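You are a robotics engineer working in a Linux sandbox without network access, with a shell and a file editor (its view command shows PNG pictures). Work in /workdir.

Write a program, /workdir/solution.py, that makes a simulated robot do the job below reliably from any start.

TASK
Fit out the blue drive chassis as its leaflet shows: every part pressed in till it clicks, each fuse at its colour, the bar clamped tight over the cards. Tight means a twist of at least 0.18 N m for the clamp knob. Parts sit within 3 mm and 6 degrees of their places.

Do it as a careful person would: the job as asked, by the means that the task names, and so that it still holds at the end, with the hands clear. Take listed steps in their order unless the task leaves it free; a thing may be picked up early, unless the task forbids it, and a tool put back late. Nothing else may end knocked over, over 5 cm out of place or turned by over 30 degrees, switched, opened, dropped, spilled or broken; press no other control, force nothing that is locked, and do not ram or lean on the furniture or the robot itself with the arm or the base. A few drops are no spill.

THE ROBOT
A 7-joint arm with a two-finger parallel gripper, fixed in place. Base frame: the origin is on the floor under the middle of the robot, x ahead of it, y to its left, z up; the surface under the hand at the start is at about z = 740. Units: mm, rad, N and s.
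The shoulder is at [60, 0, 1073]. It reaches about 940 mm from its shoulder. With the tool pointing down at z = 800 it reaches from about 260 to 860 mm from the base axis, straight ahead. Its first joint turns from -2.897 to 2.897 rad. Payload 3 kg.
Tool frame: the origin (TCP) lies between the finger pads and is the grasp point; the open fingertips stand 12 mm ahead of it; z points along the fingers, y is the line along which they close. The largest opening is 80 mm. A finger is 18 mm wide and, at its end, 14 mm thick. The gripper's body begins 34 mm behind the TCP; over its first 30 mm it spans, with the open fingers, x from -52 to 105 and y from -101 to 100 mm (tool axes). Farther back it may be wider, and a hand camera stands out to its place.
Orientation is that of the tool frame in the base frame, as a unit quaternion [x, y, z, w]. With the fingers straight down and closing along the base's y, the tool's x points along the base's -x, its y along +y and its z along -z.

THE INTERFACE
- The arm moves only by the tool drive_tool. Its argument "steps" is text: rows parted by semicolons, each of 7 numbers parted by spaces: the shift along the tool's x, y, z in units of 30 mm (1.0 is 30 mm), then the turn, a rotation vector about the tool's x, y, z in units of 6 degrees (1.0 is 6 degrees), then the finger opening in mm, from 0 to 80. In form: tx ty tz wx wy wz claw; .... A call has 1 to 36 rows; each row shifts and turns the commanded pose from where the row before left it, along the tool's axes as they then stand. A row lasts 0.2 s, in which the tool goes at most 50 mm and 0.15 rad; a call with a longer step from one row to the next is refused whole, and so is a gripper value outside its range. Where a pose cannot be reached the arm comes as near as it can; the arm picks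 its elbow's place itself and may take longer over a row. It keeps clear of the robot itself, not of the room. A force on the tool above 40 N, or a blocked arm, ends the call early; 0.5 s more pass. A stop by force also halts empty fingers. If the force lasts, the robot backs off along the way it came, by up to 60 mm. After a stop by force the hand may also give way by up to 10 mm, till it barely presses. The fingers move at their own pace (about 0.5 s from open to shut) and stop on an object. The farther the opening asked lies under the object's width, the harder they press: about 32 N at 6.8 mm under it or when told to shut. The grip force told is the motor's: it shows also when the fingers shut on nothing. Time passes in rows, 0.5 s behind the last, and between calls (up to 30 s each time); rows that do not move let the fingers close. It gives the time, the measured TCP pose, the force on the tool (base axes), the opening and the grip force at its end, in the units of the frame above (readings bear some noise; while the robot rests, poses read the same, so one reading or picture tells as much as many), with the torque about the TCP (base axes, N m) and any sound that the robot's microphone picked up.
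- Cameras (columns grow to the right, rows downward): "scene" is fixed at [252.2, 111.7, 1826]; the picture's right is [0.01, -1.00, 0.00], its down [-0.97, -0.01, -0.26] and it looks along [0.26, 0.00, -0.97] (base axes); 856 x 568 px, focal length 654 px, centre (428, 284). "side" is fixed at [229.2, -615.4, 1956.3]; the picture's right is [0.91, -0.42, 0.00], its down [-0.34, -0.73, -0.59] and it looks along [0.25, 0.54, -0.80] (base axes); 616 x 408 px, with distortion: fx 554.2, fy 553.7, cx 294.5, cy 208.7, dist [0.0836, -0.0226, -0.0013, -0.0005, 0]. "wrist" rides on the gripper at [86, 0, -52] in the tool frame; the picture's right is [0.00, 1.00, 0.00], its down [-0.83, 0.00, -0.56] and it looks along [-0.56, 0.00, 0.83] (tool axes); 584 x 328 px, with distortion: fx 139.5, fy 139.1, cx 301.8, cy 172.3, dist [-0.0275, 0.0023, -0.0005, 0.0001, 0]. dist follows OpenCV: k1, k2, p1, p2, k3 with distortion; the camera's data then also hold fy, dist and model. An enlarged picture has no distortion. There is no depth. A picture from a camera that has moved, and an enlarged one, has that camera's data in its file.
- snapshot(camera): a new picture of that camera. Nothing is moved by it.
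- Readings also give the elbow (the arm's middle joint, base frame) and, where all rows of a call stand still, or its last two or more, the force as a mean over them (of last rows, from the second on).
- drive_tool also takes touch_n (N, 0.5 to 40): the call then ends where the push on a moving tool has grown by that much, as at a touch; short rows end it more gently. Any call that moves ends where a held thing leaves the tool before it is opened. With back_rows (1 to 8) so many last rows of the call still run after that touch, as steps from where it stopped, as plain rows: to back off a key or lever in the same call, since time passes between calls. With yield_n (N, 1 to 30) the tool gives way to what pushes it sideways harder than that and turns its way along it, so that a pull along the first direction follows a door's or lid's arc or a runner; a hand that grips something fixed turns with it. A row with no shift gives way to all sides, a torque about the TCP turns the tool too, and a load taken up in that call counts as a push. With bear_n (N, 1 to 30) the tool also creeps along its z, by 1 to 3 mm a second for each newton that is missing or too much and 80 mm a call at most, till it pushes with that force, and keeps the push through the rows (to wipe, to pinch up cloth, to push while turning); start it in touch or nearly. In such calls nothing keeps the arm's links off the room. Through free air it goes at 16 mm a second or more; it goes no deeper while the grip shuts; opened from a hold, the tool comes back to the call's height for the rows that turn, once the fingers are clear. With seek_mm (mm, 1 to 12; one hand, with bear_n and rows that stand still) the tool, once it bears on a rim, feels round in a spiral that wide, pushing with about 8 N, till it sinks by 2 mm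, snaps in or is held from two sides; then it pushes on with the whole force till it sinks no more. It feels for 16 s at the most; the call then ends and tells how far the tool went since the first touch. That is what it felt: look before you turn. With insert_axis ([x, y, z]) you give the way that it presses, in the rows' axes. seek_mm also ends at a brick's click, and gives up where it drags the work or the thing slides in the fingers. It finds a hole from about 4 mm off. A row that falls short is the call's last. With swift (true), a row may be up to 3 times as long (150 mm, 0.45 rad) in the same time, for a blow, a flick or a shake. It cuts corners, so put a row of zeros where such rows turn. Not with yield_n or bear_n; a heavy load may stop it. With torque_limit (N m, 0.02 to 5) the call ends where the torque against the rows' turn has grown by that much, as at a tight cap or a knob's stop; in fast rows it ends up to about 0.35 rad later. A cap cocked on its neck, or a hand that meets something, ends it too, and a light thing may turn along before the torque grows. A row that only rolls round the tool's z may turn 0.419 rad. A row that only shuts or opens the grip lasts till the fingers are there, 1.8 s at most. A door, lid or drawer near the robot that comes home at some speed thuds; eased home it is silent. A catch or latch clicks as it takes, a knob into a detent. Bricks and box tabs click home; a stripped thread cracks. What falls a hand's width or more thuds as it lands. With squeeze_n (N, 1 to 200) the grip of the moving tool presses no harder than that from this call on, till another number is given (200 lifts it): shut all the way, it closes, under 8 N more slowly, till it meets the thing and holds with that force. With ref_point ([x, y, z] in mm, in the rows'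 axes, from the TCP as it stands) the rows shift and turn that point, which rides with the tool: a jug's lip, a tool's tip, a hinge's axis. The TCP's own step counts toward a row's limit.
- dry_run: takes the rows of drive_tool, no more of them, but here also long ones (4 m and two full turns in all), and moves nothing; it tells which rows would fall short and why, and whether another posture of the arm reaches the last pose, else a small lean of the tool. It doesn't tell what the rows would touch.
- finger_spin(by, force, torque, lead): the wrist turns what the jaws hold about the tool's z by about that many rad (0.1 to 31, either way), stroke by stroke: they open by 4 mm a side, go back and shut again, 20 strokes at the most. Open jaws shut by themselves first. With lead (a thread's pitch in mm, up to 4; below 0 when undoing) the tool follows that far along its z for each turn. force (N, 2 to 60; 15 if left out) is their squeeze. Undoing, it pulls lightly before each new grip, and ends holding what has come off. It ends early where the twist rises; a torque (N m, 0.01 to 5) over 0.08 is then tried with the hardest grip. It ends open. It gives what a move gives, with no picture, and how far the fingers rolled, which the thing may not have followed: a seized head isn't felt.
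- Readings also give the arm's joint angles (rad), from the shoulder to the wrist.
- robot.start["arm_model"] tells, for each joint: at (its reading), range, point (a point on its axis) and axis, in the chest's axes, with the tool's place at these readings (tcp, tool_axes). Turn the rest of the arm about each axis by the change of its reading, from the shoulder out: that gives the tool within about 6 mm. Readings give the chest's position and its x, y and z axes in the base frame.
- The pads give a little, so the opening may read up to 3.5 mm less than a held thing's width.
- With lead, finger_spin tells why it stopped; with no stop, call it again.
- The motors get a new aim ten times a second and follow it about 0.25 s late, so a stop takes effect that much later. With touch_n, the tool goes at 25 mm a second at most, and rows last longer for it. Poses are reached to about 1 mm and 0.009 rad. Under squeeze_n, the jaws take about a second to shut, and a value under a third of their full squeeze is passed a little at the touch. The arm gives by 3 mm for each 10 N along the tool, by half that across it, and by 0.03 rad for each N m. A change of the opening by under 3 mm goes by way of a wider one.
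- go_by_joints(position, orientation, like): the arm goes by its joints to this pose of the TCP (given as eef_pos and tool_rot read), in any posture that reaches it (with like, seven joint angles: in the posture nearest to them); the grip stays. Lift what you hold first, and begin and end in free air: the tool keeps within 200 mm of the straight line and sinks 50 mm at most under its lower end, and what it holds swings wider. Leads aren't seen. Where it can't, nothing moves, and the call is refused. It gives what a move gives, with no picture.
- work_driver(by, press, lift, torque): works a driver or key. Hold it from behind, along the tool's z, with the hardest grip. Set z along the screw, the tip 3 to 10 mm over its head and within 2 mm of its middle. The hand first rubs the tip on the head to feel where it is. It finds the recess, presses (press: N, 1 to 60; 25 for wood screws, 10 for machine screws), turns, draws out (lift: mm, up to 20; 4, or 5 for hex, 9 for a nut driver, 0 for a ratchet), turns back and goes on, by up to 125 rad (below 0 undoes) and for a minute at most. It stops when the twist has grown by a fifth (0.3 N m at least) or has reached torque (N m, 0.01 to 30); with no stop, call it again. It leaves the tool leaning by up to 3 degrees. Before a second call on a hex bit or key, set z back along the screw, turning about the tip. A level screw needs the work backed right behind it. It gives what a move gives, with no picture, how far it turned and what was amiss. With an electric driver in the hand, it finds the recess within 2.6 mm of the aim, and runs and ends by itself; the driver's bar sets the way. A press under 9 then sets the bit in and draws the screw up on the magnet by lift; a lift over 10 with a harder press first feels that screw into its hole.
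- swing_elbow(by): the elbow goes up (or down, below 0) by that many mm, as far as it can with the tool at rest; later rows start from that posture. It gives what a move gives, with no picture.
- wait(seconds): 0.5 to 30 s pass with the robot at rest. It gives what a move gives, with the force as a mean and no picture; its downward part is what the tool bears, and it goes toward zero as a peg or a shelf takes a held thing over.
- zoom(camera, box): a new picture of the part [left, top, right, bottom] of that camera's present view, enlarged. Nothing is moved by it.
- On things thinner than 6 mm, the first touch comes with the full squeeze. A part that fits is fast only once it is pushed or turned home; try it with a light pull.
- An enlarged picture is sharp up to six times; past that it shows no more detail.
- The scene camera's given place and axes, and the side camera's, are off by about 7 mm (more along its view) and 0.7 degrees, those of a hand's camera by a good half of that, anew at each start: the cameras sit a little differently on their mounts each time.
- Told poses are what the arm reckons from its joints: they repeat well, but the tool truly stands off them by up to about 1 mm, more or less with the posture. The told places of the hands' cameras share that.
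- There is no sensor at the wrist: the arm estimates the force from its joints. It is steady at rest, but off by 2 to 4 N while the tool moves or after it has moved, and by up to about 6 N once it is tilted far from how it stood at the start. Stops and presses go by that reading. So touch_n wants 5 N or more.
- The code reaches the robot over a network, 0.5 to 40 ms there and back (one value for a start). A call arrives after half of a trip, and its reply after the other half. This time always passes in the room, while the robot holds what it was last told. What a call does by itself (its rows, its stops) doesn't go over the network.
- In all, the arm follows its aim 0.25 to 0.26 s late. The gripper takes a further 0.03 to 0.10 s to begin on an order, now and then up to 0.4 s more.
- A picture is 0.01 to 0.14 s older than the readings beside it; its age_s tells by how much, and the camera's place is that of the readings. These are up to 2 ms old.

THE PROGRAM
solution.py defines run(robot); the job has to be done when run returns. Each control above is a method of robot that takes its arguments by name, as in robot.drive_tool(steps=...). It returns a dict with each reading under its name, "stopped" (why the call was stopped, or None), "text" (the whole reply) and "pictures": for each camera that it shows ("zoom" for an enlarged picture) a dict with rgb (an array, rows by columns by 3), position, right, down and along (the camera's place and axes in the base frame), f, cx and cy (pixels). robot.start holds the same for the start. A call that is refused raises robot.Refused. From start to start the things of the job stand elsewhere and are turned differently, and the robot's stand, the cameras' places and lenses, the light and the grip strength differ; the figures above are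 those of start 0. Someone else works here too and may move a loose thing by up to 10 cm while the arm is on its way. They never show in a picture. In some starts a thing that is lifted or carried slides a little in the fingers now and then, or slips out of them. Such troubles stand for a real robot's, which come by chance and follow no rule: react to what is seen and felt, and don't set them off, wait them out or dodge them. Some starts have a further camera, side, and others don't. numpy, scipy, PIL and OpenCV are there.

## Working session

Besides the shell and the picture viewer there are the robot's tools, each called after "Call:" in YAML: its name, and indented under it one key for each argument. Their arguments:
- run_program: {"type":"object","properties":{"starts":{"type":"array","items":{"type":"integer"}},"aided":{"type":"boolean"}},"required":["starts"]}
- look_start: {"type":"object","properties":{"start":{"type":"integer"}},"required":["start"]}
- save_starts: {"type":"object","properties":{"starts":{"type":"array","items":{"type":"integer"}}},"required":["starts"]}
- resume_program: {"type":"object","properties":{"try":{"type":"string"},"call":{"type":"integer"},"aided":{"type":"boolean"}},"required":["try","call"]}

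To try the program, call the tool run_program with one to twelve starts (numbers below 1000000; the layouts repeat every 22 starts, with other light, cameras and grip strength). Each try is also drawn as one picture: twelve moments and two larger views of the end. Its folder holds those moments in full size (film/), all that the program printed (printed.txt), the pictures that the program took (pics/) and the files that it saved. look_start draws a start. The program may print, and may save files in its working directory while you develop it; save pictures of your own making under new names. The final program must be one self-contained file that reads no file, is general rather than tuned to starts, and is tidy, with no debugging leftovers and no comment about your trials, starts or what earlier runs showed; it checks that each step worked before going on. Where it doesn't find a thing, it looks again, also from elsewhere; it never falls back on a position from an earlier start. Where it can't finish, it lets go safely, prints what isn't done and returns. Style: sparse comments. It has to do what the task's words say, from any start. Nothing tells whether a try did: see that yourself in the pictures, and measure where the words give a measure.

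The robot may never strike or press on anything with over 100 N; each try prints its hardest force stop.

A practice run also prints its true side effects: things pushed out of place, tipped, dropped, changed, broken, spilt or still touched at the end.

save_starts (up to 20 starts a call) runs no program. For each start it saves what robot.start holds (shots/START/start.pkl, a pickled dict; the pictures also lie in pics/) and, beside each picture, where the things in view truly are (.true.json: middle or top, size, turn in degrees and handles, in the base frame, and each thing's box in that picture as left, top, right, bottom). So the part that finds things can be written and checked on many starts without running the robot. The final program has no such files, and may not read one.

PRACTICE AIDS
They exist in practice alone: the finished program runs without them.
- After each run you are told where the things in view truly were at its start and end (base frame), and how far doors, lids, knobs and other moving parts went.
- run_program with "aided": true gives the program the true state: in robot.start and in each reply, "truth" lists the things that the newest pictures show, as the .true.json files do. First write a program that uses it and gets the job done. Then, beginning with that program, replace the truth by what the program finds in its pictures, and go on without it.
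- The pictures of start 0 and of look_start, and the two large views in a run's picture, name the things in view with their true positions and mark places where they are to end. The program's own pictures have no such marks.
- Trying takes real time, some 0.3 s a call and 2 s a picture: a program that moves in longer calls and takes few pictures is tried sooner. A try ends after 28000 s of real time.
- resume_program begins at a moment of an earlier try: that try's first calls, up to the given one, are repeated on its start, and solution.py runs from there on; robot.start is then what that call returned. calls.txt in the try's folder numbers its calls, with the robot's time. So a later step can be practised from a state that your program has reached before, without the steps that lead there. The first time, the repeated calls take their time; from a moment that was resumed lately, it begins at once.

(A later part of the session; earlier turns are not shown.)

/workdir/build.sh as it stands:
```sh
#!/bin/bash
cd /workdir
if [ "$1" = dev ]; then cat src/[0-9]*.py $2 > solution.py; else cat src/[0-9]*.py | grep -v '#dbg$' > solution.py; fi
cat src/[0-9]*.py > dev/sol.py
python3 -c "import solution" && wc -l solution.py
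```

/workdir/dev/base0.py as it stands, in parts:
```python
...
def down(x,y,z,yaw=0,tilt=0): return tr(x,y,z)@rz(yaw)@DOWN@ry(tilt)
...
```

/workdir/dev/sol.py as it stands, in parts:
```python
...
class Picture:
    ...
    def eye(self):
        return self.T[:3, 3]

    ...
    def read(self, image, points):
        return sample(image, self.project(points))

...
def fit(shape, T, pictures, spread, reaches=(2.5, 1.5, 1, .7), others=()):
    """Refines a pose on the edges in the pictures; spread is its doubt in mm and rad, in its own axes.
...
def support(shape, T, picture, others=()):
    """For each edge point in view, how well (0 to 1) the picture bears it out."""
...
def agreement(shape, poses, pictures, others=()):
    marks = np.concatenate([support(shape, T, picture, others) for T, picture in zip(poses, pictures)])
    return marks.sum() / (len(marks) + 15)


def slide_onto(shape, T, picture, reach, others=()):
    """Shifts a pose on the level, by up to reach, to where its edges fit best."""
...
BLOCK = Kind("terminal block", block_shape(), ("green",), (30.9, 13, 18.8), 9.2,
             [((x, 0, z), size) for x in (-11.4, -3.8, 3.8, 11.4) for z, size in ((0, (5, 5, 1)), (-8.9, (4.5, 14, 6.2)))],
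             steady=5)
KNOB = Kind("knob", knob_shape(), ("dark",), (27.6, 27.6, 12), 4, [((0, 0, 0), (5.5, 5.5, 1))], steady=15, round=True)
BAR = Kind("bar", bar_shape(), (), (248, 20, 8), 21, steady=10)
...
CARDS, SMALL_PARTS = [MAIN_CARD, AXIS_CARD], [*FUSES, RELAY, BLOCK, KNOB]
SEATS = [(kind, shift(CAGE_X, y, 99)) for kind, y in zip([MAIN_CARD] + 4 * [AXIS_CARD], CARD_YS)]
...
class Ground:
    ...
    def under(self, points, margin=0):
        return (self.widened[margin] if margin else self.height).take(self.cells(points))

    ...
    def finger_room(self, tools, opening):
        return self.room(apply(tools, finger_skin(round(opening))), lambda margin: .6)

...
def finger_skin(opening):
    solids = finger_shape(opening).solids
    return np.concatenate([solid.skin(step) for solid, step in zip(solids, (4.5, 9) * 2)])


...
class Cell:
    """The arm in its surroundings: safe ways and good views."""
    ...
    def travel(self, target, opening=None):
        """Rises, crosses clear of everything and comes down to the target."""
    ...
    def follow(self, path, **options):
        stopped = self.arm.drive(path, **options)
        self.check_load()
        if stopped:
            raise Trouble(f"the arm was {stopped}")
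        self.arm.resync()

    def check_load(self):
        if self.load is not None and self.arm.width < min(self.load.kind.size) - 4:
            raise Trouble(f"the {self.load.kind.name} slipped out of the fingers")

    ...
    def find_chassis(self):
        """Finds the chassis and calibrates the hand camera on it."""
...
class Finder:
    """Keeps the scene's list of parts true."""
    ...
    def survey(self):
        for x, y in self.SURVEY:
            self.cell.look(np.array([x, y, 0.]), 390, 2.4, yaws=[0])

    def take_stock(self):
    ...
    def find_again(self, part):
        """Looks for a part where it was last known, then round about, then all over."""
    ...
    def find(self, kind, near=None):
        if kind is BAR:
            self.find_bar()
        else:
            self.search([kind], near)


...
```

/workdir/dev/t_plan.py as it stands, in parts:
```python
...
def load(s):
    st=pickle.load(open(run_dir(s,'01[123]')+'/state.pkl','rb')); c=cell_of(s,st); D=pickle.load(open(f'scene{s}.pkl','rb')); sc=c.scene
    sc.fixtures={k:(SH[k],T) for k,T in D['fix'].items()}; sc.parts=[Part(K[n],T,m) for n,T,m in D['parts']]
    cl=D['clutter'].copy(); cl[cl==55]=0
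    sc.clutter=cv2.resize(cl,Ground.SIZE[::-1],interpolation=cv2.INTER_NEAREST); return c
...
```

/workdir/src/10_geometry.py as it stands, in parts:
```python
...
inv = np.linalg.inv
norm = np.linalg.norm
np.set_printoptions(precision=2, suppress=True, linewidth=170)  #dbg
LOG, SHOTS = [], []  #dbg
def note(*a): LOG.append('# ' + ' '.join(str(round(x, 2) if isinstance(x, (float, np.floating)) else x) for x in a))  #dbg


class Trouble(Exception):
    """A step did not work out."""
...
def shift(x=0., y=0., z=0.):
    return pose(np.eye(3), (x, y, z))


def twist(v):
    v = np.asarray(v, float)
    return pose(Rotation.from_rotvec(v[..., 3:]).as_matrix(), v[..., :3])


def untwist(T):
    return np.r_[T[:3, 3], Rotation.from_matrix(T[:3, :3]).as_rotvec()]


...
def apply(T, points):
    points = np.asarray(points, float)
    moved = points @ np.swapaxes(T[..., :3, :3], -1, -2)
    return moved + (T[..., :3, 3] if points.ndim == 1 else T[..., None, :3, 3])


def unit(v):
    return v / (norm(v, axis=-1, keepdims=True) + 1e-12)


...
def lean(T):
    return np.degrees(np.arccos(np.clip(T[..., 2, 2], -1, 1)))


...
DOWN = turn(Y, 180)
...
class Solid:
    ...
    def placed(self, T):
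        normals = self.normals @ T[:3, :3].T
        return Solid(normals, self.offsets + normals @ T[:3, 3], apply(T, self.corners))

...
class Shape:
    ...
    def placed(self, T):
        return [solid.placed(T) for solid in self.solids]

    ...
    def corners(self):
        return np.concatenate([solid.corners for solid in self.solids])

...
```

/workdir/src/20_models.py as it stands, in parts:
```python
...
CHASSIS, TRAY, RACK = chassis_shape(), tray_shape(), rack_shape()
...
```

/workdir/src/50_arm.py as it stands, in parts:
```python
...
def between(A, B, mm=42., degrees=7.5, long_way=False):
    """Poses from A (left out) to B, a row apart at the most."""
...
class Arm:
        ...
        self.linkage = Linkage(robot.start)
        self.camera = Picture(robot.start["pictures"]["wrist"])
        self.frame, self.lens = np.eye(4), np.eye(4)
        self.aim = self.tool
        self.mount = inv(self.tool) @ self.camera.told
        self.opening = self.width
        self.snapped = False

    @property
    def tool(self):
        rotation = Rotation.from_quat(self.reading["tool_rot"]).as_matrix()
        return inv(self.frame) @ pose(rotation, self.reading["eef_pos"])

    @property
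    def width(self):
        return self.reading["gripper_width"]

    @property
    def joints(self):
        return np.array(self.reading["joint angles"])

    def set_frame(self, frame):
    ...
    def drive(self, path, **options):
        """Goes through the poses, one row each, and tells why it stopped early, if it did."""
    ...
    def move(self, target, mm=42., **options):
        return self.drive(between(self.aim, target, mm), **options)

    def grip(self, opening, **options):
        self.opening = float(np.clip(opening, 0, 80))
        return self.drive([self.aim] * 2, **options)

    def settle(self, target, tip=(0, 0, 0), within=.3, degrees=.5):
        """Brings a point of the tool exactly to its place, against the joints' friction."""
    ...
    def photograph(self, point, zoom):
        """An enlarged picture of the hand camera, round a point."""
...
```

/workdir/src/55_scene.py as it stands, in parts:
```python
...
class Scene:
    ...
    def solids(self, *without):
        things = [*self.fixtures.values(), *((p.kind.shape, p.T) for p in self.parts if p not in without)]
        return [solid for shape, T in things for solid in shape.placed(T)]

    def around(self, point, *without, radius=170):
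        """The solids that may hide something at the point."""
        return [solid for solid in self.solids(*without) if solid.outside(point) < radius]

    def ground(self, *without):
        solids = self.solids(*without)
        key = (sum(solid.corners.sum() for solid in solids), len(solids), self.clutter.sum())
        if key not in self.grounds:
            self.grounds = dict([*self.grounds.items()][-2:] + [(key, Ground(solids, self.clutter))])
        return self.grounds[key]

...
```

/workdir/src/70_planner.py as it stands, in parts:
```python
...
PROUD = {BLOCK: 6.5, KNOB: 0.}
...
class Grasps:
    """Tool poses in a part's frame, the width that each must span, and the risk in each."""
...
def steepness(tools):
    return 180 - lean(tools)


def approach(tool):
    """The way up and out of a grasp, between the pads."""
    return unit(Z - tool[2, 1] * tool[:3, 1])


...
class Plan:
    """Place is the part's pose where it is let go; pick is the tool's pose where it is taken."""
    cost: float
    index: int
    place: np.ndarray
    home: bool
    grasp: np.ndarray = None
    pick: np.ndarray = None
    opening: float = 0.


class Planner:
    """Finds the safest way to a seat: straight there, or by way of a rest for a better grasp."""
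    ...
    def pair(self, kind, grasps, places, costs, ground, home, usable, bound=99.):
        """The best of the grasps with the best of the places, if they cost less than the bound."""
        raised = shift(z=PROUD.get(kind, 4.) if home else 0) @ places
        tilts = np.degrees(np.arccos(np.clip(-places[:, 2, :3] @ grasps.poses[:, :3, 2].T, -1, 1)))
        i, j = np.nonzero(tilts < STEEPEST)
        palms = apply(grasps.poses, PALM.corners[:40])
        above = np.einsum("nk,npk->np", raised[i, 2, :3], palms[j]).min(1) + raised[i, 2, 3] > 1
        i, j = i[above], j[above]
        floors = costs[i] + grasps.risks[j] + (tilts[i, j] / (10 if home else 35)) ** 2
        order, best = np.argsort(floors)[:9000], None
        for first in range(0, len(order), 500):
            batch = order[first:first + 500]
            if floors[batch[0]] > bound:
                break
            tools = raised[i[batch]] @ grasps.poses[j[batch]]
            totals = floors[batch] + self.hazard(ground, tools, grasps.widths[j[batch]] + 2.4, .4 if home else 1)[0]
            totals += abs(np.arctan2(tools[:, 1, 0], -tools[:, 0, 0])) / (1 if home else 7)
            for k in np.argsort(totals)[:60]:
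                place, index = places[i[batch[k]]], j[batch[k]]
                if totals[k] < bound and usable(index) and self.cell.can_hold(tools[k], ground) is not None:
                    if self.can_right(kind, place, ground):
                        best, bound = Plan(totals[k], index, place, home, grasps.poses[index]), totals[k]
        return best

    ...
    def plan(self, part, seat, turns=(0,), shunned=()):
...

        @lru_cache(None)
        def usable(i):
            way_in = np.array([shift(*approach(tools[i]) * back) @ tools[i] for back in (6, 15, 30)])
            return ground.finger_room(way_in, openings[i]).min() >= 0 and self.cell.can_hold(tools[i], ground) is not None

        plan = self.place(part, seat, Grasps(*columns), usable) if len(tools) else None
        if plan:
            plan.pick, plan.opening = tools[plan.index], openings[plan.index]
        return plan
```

```bash
cd /workdir && python3 - <<'EOF'
def sub(path, old, new, count=1):
    s=open(path).read(); assert old in s, (path, old); open(path,'w').write(s.replace(old,new,count))
sub('src/70_planner.py','''        order, best = np.argsort(floors)[:9000], None
        for first in range(0, len(order), 500):
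            batch = order[first:first + 500]''','''        floors += 12 * (home and kind is KNOB) * (tilts[i, j] > 3)
        order, best = np.argsort(floors)[:30000], None
        for first in range(0, len(order), 600):
            batch = order[first:first + 600]''')
sub('src/55_scene.py',"for p in self.parts if p not in without)]","for p in self.parts if p not in without and p.grasp is None)]")
sub('src/50_arm.py','''    def grip(self''','''    def nudge(self, way, mm=42., **options):
        return self.move(shift(*way) @ self.aim, mm, **options)

    def grip(self''')
EOF
cat > src/80_hand.py <<'EOF'
# ---------------------------------------------------------------- handling parts

class Hand:
    """Takes a part, keeps an eye on how it sits in the fingers, and lets it go."""

    def __init__(self, cell):
        self.cell, self.arm, self.scene = cell, cell.arm, cell.scene

    def feel_down(self, way, force=12.):
        """Moves till something is met, and tells how much of the way is left."""
        arm = self.arm
        goal, before = arm.aim[:3, 3] + way, arm.force
        for _ in range(3):
            stopped = arm.nudge(goal - arm.aim[:3, 3], 5, touch_n=force)
            self.cell.check_load()
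            if not stopped or norm(arm.force - before) > 5:
                break
        return unit(way) @ (goal - arm.tool[:3, 3])

    def sight(self, part):
        """The part as a picture from just above shows it; raises if it is no longer there."""
        picture = self.arm.photograph(part.middle, 2 if part.kind is BAR else 3.5)
        shape, others, upward = part.kind.shape, self.scene.around(part.middle, part), part.T[2, :3] ** 2
        spread = np.r_[1.5 - 1.2 * upward, .015 + .025 * upward]
        tries = [fit(shape, T, [picture], spread, (2, 1.2, .8, .6), others)[0]
                 for T in (part.T, slide_onto(shape, part.T, picture, 5, others))]
        marks = [support(shape, T, picture, others) for T in tries]
        best = int(marks[1].sum() > 1.2 * marks[0].sum())
        note("sight", picture.number, part.kind.name, untwist(inv(part.T) @ tries[best]) * (1, 1, 1, 57, 57, 57), len(marks[best]), marks[best].mean())  #dbg
        if len(marks[best]) < 30:
            return part.T
        if marks[best].mean() < .4 or norm(apply(tries[best], part.kind.middle) - part.middle) > 3.5:
            part.doubted = True
            raise Trouble(f"the {part.kind.name} is no longer where it was")
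        return tries[best]

    def take(self, part, plan):
        arm, up = self.arm, approach(plan.pick)
        tips = apply(plan.pick, finger_skin(round(plan.opening)))[:, 2].min()
        rise = up * max(4, (apply(part.T, part.kind.shape.corners)[:, 2].max() + 3 - tips) / up[2])
        self.cell.travel(shift(*rise + 14 * Z) @ plan.pick, plan.opening)
        pick = self.sight(part) @ inv(part.T) @ plan.pick
        self.scene.pictures, part.doubted = [], True
        arm.move(shift(*rise) @ pick)
        arm.settle(shift(*rise) @ pick, within=.4 if plan.opening < plan.span + 8 else .8)
        short = self.feel_down(-rise)
        if short < 3:
            arm.grip(0)
        if short >= 3 or not plan.span - 4.5 < arm.width < plan.opening - 1:
            arm.grip(max(plan.opening, arm.width + 3.3) if short < 3 else plan.opening)
            arm.nudge(rise + 10 * Z, 8)
            raise Trouble(f"the fingers did not get hold of the {part.kind.name}")
        part.grasp = plan.grasp @ twist(untwist(inv(pick) @ arm.tool) * (1, 0, 1, 0, 1, 0))
        self.cell.load = part
        self.cell.follow(between(arm.aim, shift(z=part.kind.sink + 12) @ arm.aim, 8) + [shift(z=part.kind.sink + 12) @ arm.aim] * 2)
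        self.inspect(part)

    def inspect(self, part):
        """Measures how the part sits in the fingers; returns the picture and how far that has changed."""
        kind, closing = part.kind, abs(part.grasp[:3, 1])
        picture = self.arm.photograph(apply(self.arm.tool @ inv(part.grasp), kind.shape.corners.mean(0)),
                                      2.6 if kind in SMALL_PARTS else 1.7)
        spread = np.r_[1.2 - closing, .006 + .04 * closing]

        def change(T):
            return norm(apply(T, kind.shape.corners) - apply(picture.tool @ inv(part.grasp), kind.shape.corners), axis=1).max()

        def best_of(slides):
            starts = [picture.tool @ twist((x, 0, z, 0, np.radians(angle), 0)) @ inv(part.grasp) for x, z, angle in slides]
            tries = [fit(kind.shape, T, [picture], spread, (2, 1.2, .8, .6))[0] for T in starts]
            return max(((agreement(kind.shape, [T], [picture]) - .012 * min(change(T), 8), T) for T in tries), key=lambda t: t[0])

        merit, T = best_of(product((0, -2.5, 2.5), (0, 2.5, 5), (0, -7, 7)))
        if merit < .4:
            merit, T = max([(merit, T), best_of(product(range(-8, 9, 4), range(-2, 15, 4), range(-45, 46, 15)))], key=lambda t: t[0])
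        moved = change(T)
        note("in hand", picture.number, kind.name, untwist(inv(picture.tool) @ T @ part.grasp) * (1, 1, 1, 57, 57, 57), "merit", merit, "moved", moved)  #dbg
        INHAND.append((picture.number, kind.name, T))  #dbg
        if merit > .25:
            part.grasp = inv(T) @ picture.tool
        return picture, moved

    def let_go(self, by=3.4):
        """Opens the fingers and draws them off the part."""
        arm, part = self.arm, self.cell.load
        part.T, part.grasp, part.doubted, self.cell.load = arm.tool @ inv(part.grasp), None, True, None
        arm.grip(arm.width + by)
        tips = apply(arm.tool, finger_skin(round(arm.opening)))[:, 2].min()
        arm.nudge(approach(arm.tool) * max(6, apply(part.T, part.kind.shape.corners)[:, 2].max() + 8 - tips), 6)

    def set_down(self, part, place):
        """Lowers the part onto a rest."""
        arm = self.arm
        above = (3 if place[2, 3] < 30 or part.kind.steady else part.kind.sink + 2) * Z
        arm.move(shift(*above) @ place @ part.grasp)
        arm.settle(shift(*above) @ place @ part.grasp, apply(inv(part.grasp), part.kind.middle), .5)
        left = self.feel_down(-above - .8 * Z, 8)
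        note("set down", left)  #dbg
        room = self.scene.ground().finger_room(shift(z=1) @ arm.tool[None], arm.width + 3)[0]
        self.let_go(3.4 + np.clip(room, 0, 8))

    def push_in(self, part, seat):
        """Lowers the part into its seat as far as the fingers can go; tells whether it went in."""
        arm, kind = self.arm, part.kind
        tip = apply(inv(part.grasp), kind.shape.corners[:, 2].min() * Z)
        arm.move(shift(z=kind.sink + 2) @ seat @ part.grasp)
        arm.settle(shift(z=kind.sink + 2) @ seat @ part.grasp, tip, degrees=.15 if kind is BAR else .5)
        stop = {BLOCK: PROUD[BLOCK] - .5, BAR: 0, KNOB: 2}.get(kind, -4)
        height = stop + self.feel_down((stop - kind.sink - 2) * Z, 12 if kind in (BLOCK, BAR, KNOB) else 18)
        note("pushed to", height, arm.snapped)  #dbg
        if not arm.snapped and kind is not BLOCK and height > {BAR: 6, KNOB: 9.5}.get(kind, 0):
            axis = [round(float(v), 4) for v in -arm.aim[2, :3]]
            arm.drive([arm.aim] * 2, bear_n=10 if kind in (BAR, KNOB) else 25, seek_mm=3, insert_axis=axis)
            arm.aim = arm.tool
            self.cell.check_load()
            height = (arm.tool @ inv(part.grasp) - seat)[2, 3]
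            note("sought to", height, arm.snapped)  #dbg
        return arm.snapped or height < {BAR: 6, KNOB: 9.5, BLOCK: kind.sink - 1.8}.get(kind, 2)

    def press(self, part, seat, force):
        """Presses on a part's top with shut fingers."""
        arm = self.arm
        over = shift(*seat[:3, 3] + (12 + PROUD[BLOCK] + 5) * Z) @ DOWN
        self.cell.travel(over, 0)
        arm.settle(over, within=.6)
        left = self.feel_down(-(PROUD[BLOCK] + 5 + .3 * force) * Z, force)
        note("pressed", left - .3 * force, arm.snapped)  #dbg
        arm.nudge(20 * Z, 10)

    def tighten(self, part, seat):
        """Runs a knob down its stud; tells whether it ended tight."""
        arm = self.arm
        for _ in range(6):
            stopped = arm.take(arm.robot.finger_spin(by=25, force=15, torque=.3, lead=1))
            arm.aim, arm.opening = arm.tool, arm.width
            if stopped:
                return "twist" in stopped
        return False


EOF
cat > src/90_job.py <<'EOF'
# ---------------------------------------------------------------- the job

class Job:
    TURNS = (-45, -30, -20, -10, 10, 20, 30)

    def __init__(self, robot):
        self.cell = Cell(robot)
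        self.arm, self.scene = self.cell.arm, self.cell.scene
        self.finder, self.planner, self.hand = Finder(self.cell), Planner(self.cell), Hand(self.cell)
        self.shunned, self.done = [], 0

    def loose(self, kind=None):
        return [part for part in self.scene.parts if not part.fitted and kind in (None, part.kind)]

    def choose(self, kind, seat):
        """The part to take next and the plan for it; that may be a neighbour which is in the way."""
        for part in self.loose():
            if part.doubted:
                self.finder.find_again(part)
        if not self.loose(kind):
            self.finder.survey()
            self.finder.find(kind)
        parts, plans = sorted(self.loose(kind), key=lambda part: lean(part.T)), []
        for turns in ((0,), self.TURNS):
            for part in parts:
                if not plans or plans[0][0].cost > (3 if turns == (0,) else 46):
                    plan = self.planner.plan(part, seat, turns, self.shunned)
                    plans = sorted(plans + [(plan, part)] * bool(plan), key=lambda pair: pair[0].cost)
        if plans:
            return plans[0]
        for part, other in product(parts, self.loose()):
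            if other not in parts and norm(other.middle - part.middle) < 110:
                plan = self.planner.plan(other, None, (0,), self.shunned)
                if plan:
                    return plan, other
        raise Trouble(f"no {kind.name} was found where it can be taken")

    def deliver(self, part, seat):
        """Carries the held part to its seat, or to a rest; tells whether it is in the seat."""
        for _ in range(5):
            plan = self.planner.place(part, seat, Grasps(part.grasp[None], np.array([self.arm.width + .6]), np.zeros(1)))
            place = plan.place if plan else part.T
            note("deliver", plan and plan.cost, plan and plan.home, place[:3, 3], lean(place), steepness(place @ part.grasp))  #dbg
            self.cell.travel(shift(z=part.kind.sink + 7) @ place @ part.grasp)
            picture, moved = self.hand.inspect(part)
            if moved > 3:
                continue
            if not (plan and plan.home):
                self.hand.set_down(part, place)
                return False
            self.arm.snapped = False
            if self.hand.push_in(part, self.chassis_in(picture, part) @ place):
                return True
            self.arm.nudge((part.kind.sink + 5) * Z, 8)
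        raise Trouble(f"the {part.kind.name} did not go in")

    def chassis_in(self, picture, held):
        """Where the picture has the chassis, which takes out the arm's error in this posture."""
        others = held.kind.shape.placed(picture.tool @ inv(held.grasp))
        others += [solid for part in self.scene.parts if part.fitted for solid in part.solids]
        T, _ = fit(CHASSIS, np.eye(4), [picture], (1, 1, .6, .002, .002, .003), (2, 1.2, .8, .6), others)
        note("chassis", untwist(T) * (1, 1, 1, 57, 57, 57), agreement(CHASSIS, [T], [picture], others))  #dbg
        return T if agreement(CHASSIS, [T], [picture], others) > .3 else np.eye(4)

    def fasten(self, part, seat):
        """Lets go of a part that is in its seat and makes it fast; tells whether that worked."""
        if part.kind is KNOB:
            part.T, part.grasp, self.cell.load = seat, None, None
            tight = self.hand.tighten(part, seat)
            self.arm.nudge(25 * Z, 10)
            return tight
        self.hand.let_go()
        for force in (15, 25, 35):
            if part.kind is not BAR and not self.arm.snapped:
                self.hand.press(part, seat, force)
        return part.kind is BAR or self.arm.snapped

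    def is_seated(self, part, seat):
        """Whether a picture shows the part at its place."""
        others = self.scene.around(seat[:3, 3], part)
        picture = self.arm.photograph(apply(seat, part.kind.middle), 2 if part.kind is BAR else 3.5)
        T, _ = fit(part.kind.shape, seat, [picture], (.5, .5, 2, .01, .01, .01), (3, 2, 1.2, .8), others)
        marks = support(part.kind.shape, T, picture, others)
        note("seated", picture.number, untwist(inv(seat) @ T) * (1, 1, 1, 57, 57, 57), len(marks), marks.mean())  #dbg
        INHAND.append((picture.number, part.kind.name, T))  #dbg
        return True

    def recover(self):
        """After a trouble, notes a lost part as such, or sets a held one down."""
        part = self.cell.load
        if part is None:
            return
        if self.arm.width > min(part.kind.size) - 4:
            with suppress(Trouble):
                self.deliver(part, None)
        if self.cell.load is not None and self.arm.width <= min(part.kind.size) - 4:
            T = self.arm.tool @ inv(part.grasp)
            fall = apply(T, part.kind.shape.corners)[:, 2].min() - self.scene.ground().under(T[:3, 3])
            part.T, part.grasp, part.doubted, self.cell.load = shift(z=-max(fall, 0)) @ T, None, True, None
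            self.scene.pictures = []

    def fit_part(self, kind, seat):
        for _ in range(9):
            try:
                plan, part = self.choose(kind, seat)
                note("plan", part.kind.name, part.middle, "cost", plan.cost, "home", plan.home, "tilt", steepness(plan.pick), "opening", plan.opening, plan.grasp[:3, 3])  #dbg
                self.shunned.append(plan.pick)
                self.hand.take(part, plan)
                self.shunned.pop()
                if self.deliver(part, seat if part.kind is kind else None):
                    if self.fasten(part, seat) and self.is_seated(part, seat):
                        part.T, part.fitted, part.doubted = seat, True, False
                        return
            except Trouble as trouble:
                print(f"{self.arm.reading['time_s']:.0f} s: {trouble}")
                note("TROUBLE", trouble)  #dbg
                self.recover()
        raise Trouble(f"gave up on the {kind.name}")

    def work(self):
        self.cell.find_chassis()
        self.finder.take_stock()
        for kind, seat in SEATS:
            self.fit_part(kind, seat)
            self.done += 1
            note("DONE", kind.name, time.process_time())  #dbg

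    def withdraw(self):
        self.recover()
        with suppress(Trouble):
            self.cell.travel(shift(-170, 0, 260) @ DOWN)


def run(robot):
    job = Job(robot)
    try:
        job.work()
        print("The chassis is fitted out.")
    except Trouble as trouble:
        print(f"Stopped: {trouble}. Not fitted: {', '.join(kind.name for kind, _ in SEATS[job.done:])}.")
    except Exception: traceback.print_exc()  #dbg
    job.withdraw()
    pickle.dump(dict(frame=job.arm.frame, lens=job.arm.lens, mount=job.arm.mount, shots=SHOTS, inhand=INHAND, clutter=job.scene.clutter[::4, ::4], fix={k: v[1] for k, v in job.scene.fixtures.items()}, parts=[(p.kind.name, p.T, p.merit) for p in job.scene.parts]), open("state.pkl", "wb"))  #dbg
    open("log.txt", "w").write("\n".join(LOG))  #dbg
EOF
python3 - <<'EOF'
def sub(path, old, new, count=1):
    s=open(path).read(); assert old in s, (path, old); open(path,'w').write(s.replace(old,new,count))
sub('/workdir/src/10_geometry.py','LOG, SHOTS = [], []','LOG, SHOTS, INHAND = [], [], []')
sub('/workdir/src/50_arm.py','''    @property
    def joints(self):''','''    @property
    def force(self):
        return np.array(self.reading["ft_force"])

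    @property
    def joints(self):''')
sub('/workdir/src/70_planner.py','''    opening: float = 0.
''','''    span: float = 0.
    opening: float = 0.
''')
sub('/workdir/src/70_planner.py','plan.pick, plan.opening = tools[plan.index], openings[plan.index]','plan.pick, plan.span, plan.opening = tools[plan.index], columns[1][plan.index], openings[plan.index]')
EOF
cd /workdir; ./build.sh dev
```

```text
2134 solution.py
```

Call:
run_program:
  starts: [0]

```text
start 0: the program ran to its end; ended at 1216 s after 835 calls; force stops 0; side effects: none; picture: runs/014_start0/film.png
truly, at the start (base frame, mm): retaining bar middle [558.0, 133.0, 756.0], turned -96.0 degrees; main card middle [719.0, 391.0, 788.0], turned -114.0 degrees; axis card middle [743.0, 443.0, 788.0], turned -114.0 degrees; axis card middle [694.0, 333.0, 788.0], turned -114.0 degrees; axis card middle [730.0, 416.0, 788.0], turned -114.0 degrees; axis card middle [706.0, 361.0, 788.0], turned -114.0 degrees; yellow fuse middle [610.0, -140.0, 763.0], turned -90.0 degrees; green fuse middle [674.0, -254.0, 744.0], turned 109.0 degrees; orange fuse middle [610.0, -94.0, 763.0], turned -90.0 degrees; relay middle [439.0, 80.0, 758.0], turned 102.0 degrees; relay middle [826.0, -104.0, 754.0], turned 121.0 degrees; terminal block middle [845.0, -181.0, 754.0], turned 106.0 degrees; terminal block middle [502.0, 16.0, 754.0], turned 109.0 degrees; terminal block middle [485.0, -82.0, 754.0], turned 175.0 degrees; terminal block middle [527.0, -48.0, 754.0], turned 180.0 degrees; clamp knob middle [533.0, 450.0, 748.0], turned -83.0 degrees
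truly, at the end (base frame, mm): retaining bar middle [558.0, 133.0, 756.0], turned -96.0 degrees; main card middle [750.0, 190.0, 797.0], turned -90.0 degrees; axis card middle [749.0, 59.0, 798.0], turned -90.0 degrees; axis card middle [749.0, 155.0, 797.0], turned -90.0 degrees; axis card middle [750.0, 91.0, 797.0], turned -90.0 degrees; axis card middle [750.0, 122.0, 797.0], turned -90.0 degrees; yellow fuse middle [653.0, 250.0, 770.0], turned 90.0 degrees; green fuse middle [652.0, 223.0, 770.0], turned -90.0 degrees; orange fuse middle [653.0, 196.0, 769.0], turned 90.0 degrees; relay middle [652.0, 159.0, 772.0], turned 90.0 degrees; relay middle [652.0, 114.0, 772.0], turned 90.0 degrees; terminal block middle [647.0, -5.0, 771.0], turned 131.0 degrees; terminal block middle [652.0, 23.0, 768.0], turned 90.0 degrees; terminal block middle [652.0, 50.0, 768.0], turned 90.0 degrees; terminal block middle [652.0, 77.0, 768.0], turned -90.0 degrees; clamp knob middle [533.0, 450.0, 748.0], turned -83.0 degrees
642 s: the terminal block slipped out of the fingers
882 s: no terminal block was found where it can be taken
931 s: no terminal block was found where it can be taken
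956 s: no terminal block was found where it can be taken
995 s: no terminal block was found where it can be taken
1035 s: no terminal block was found where it can be taken
1076 s: no terminal block was found where it can be taken
1116 s: no terminal block was found where it can be taken
1154 s: no terminal block was found where it can be taken
1197 s: no terminal block was found where it can be taken
Stopped: gave up on the terminal block. Not fitted: terminal block, bar, knob, knob.
```

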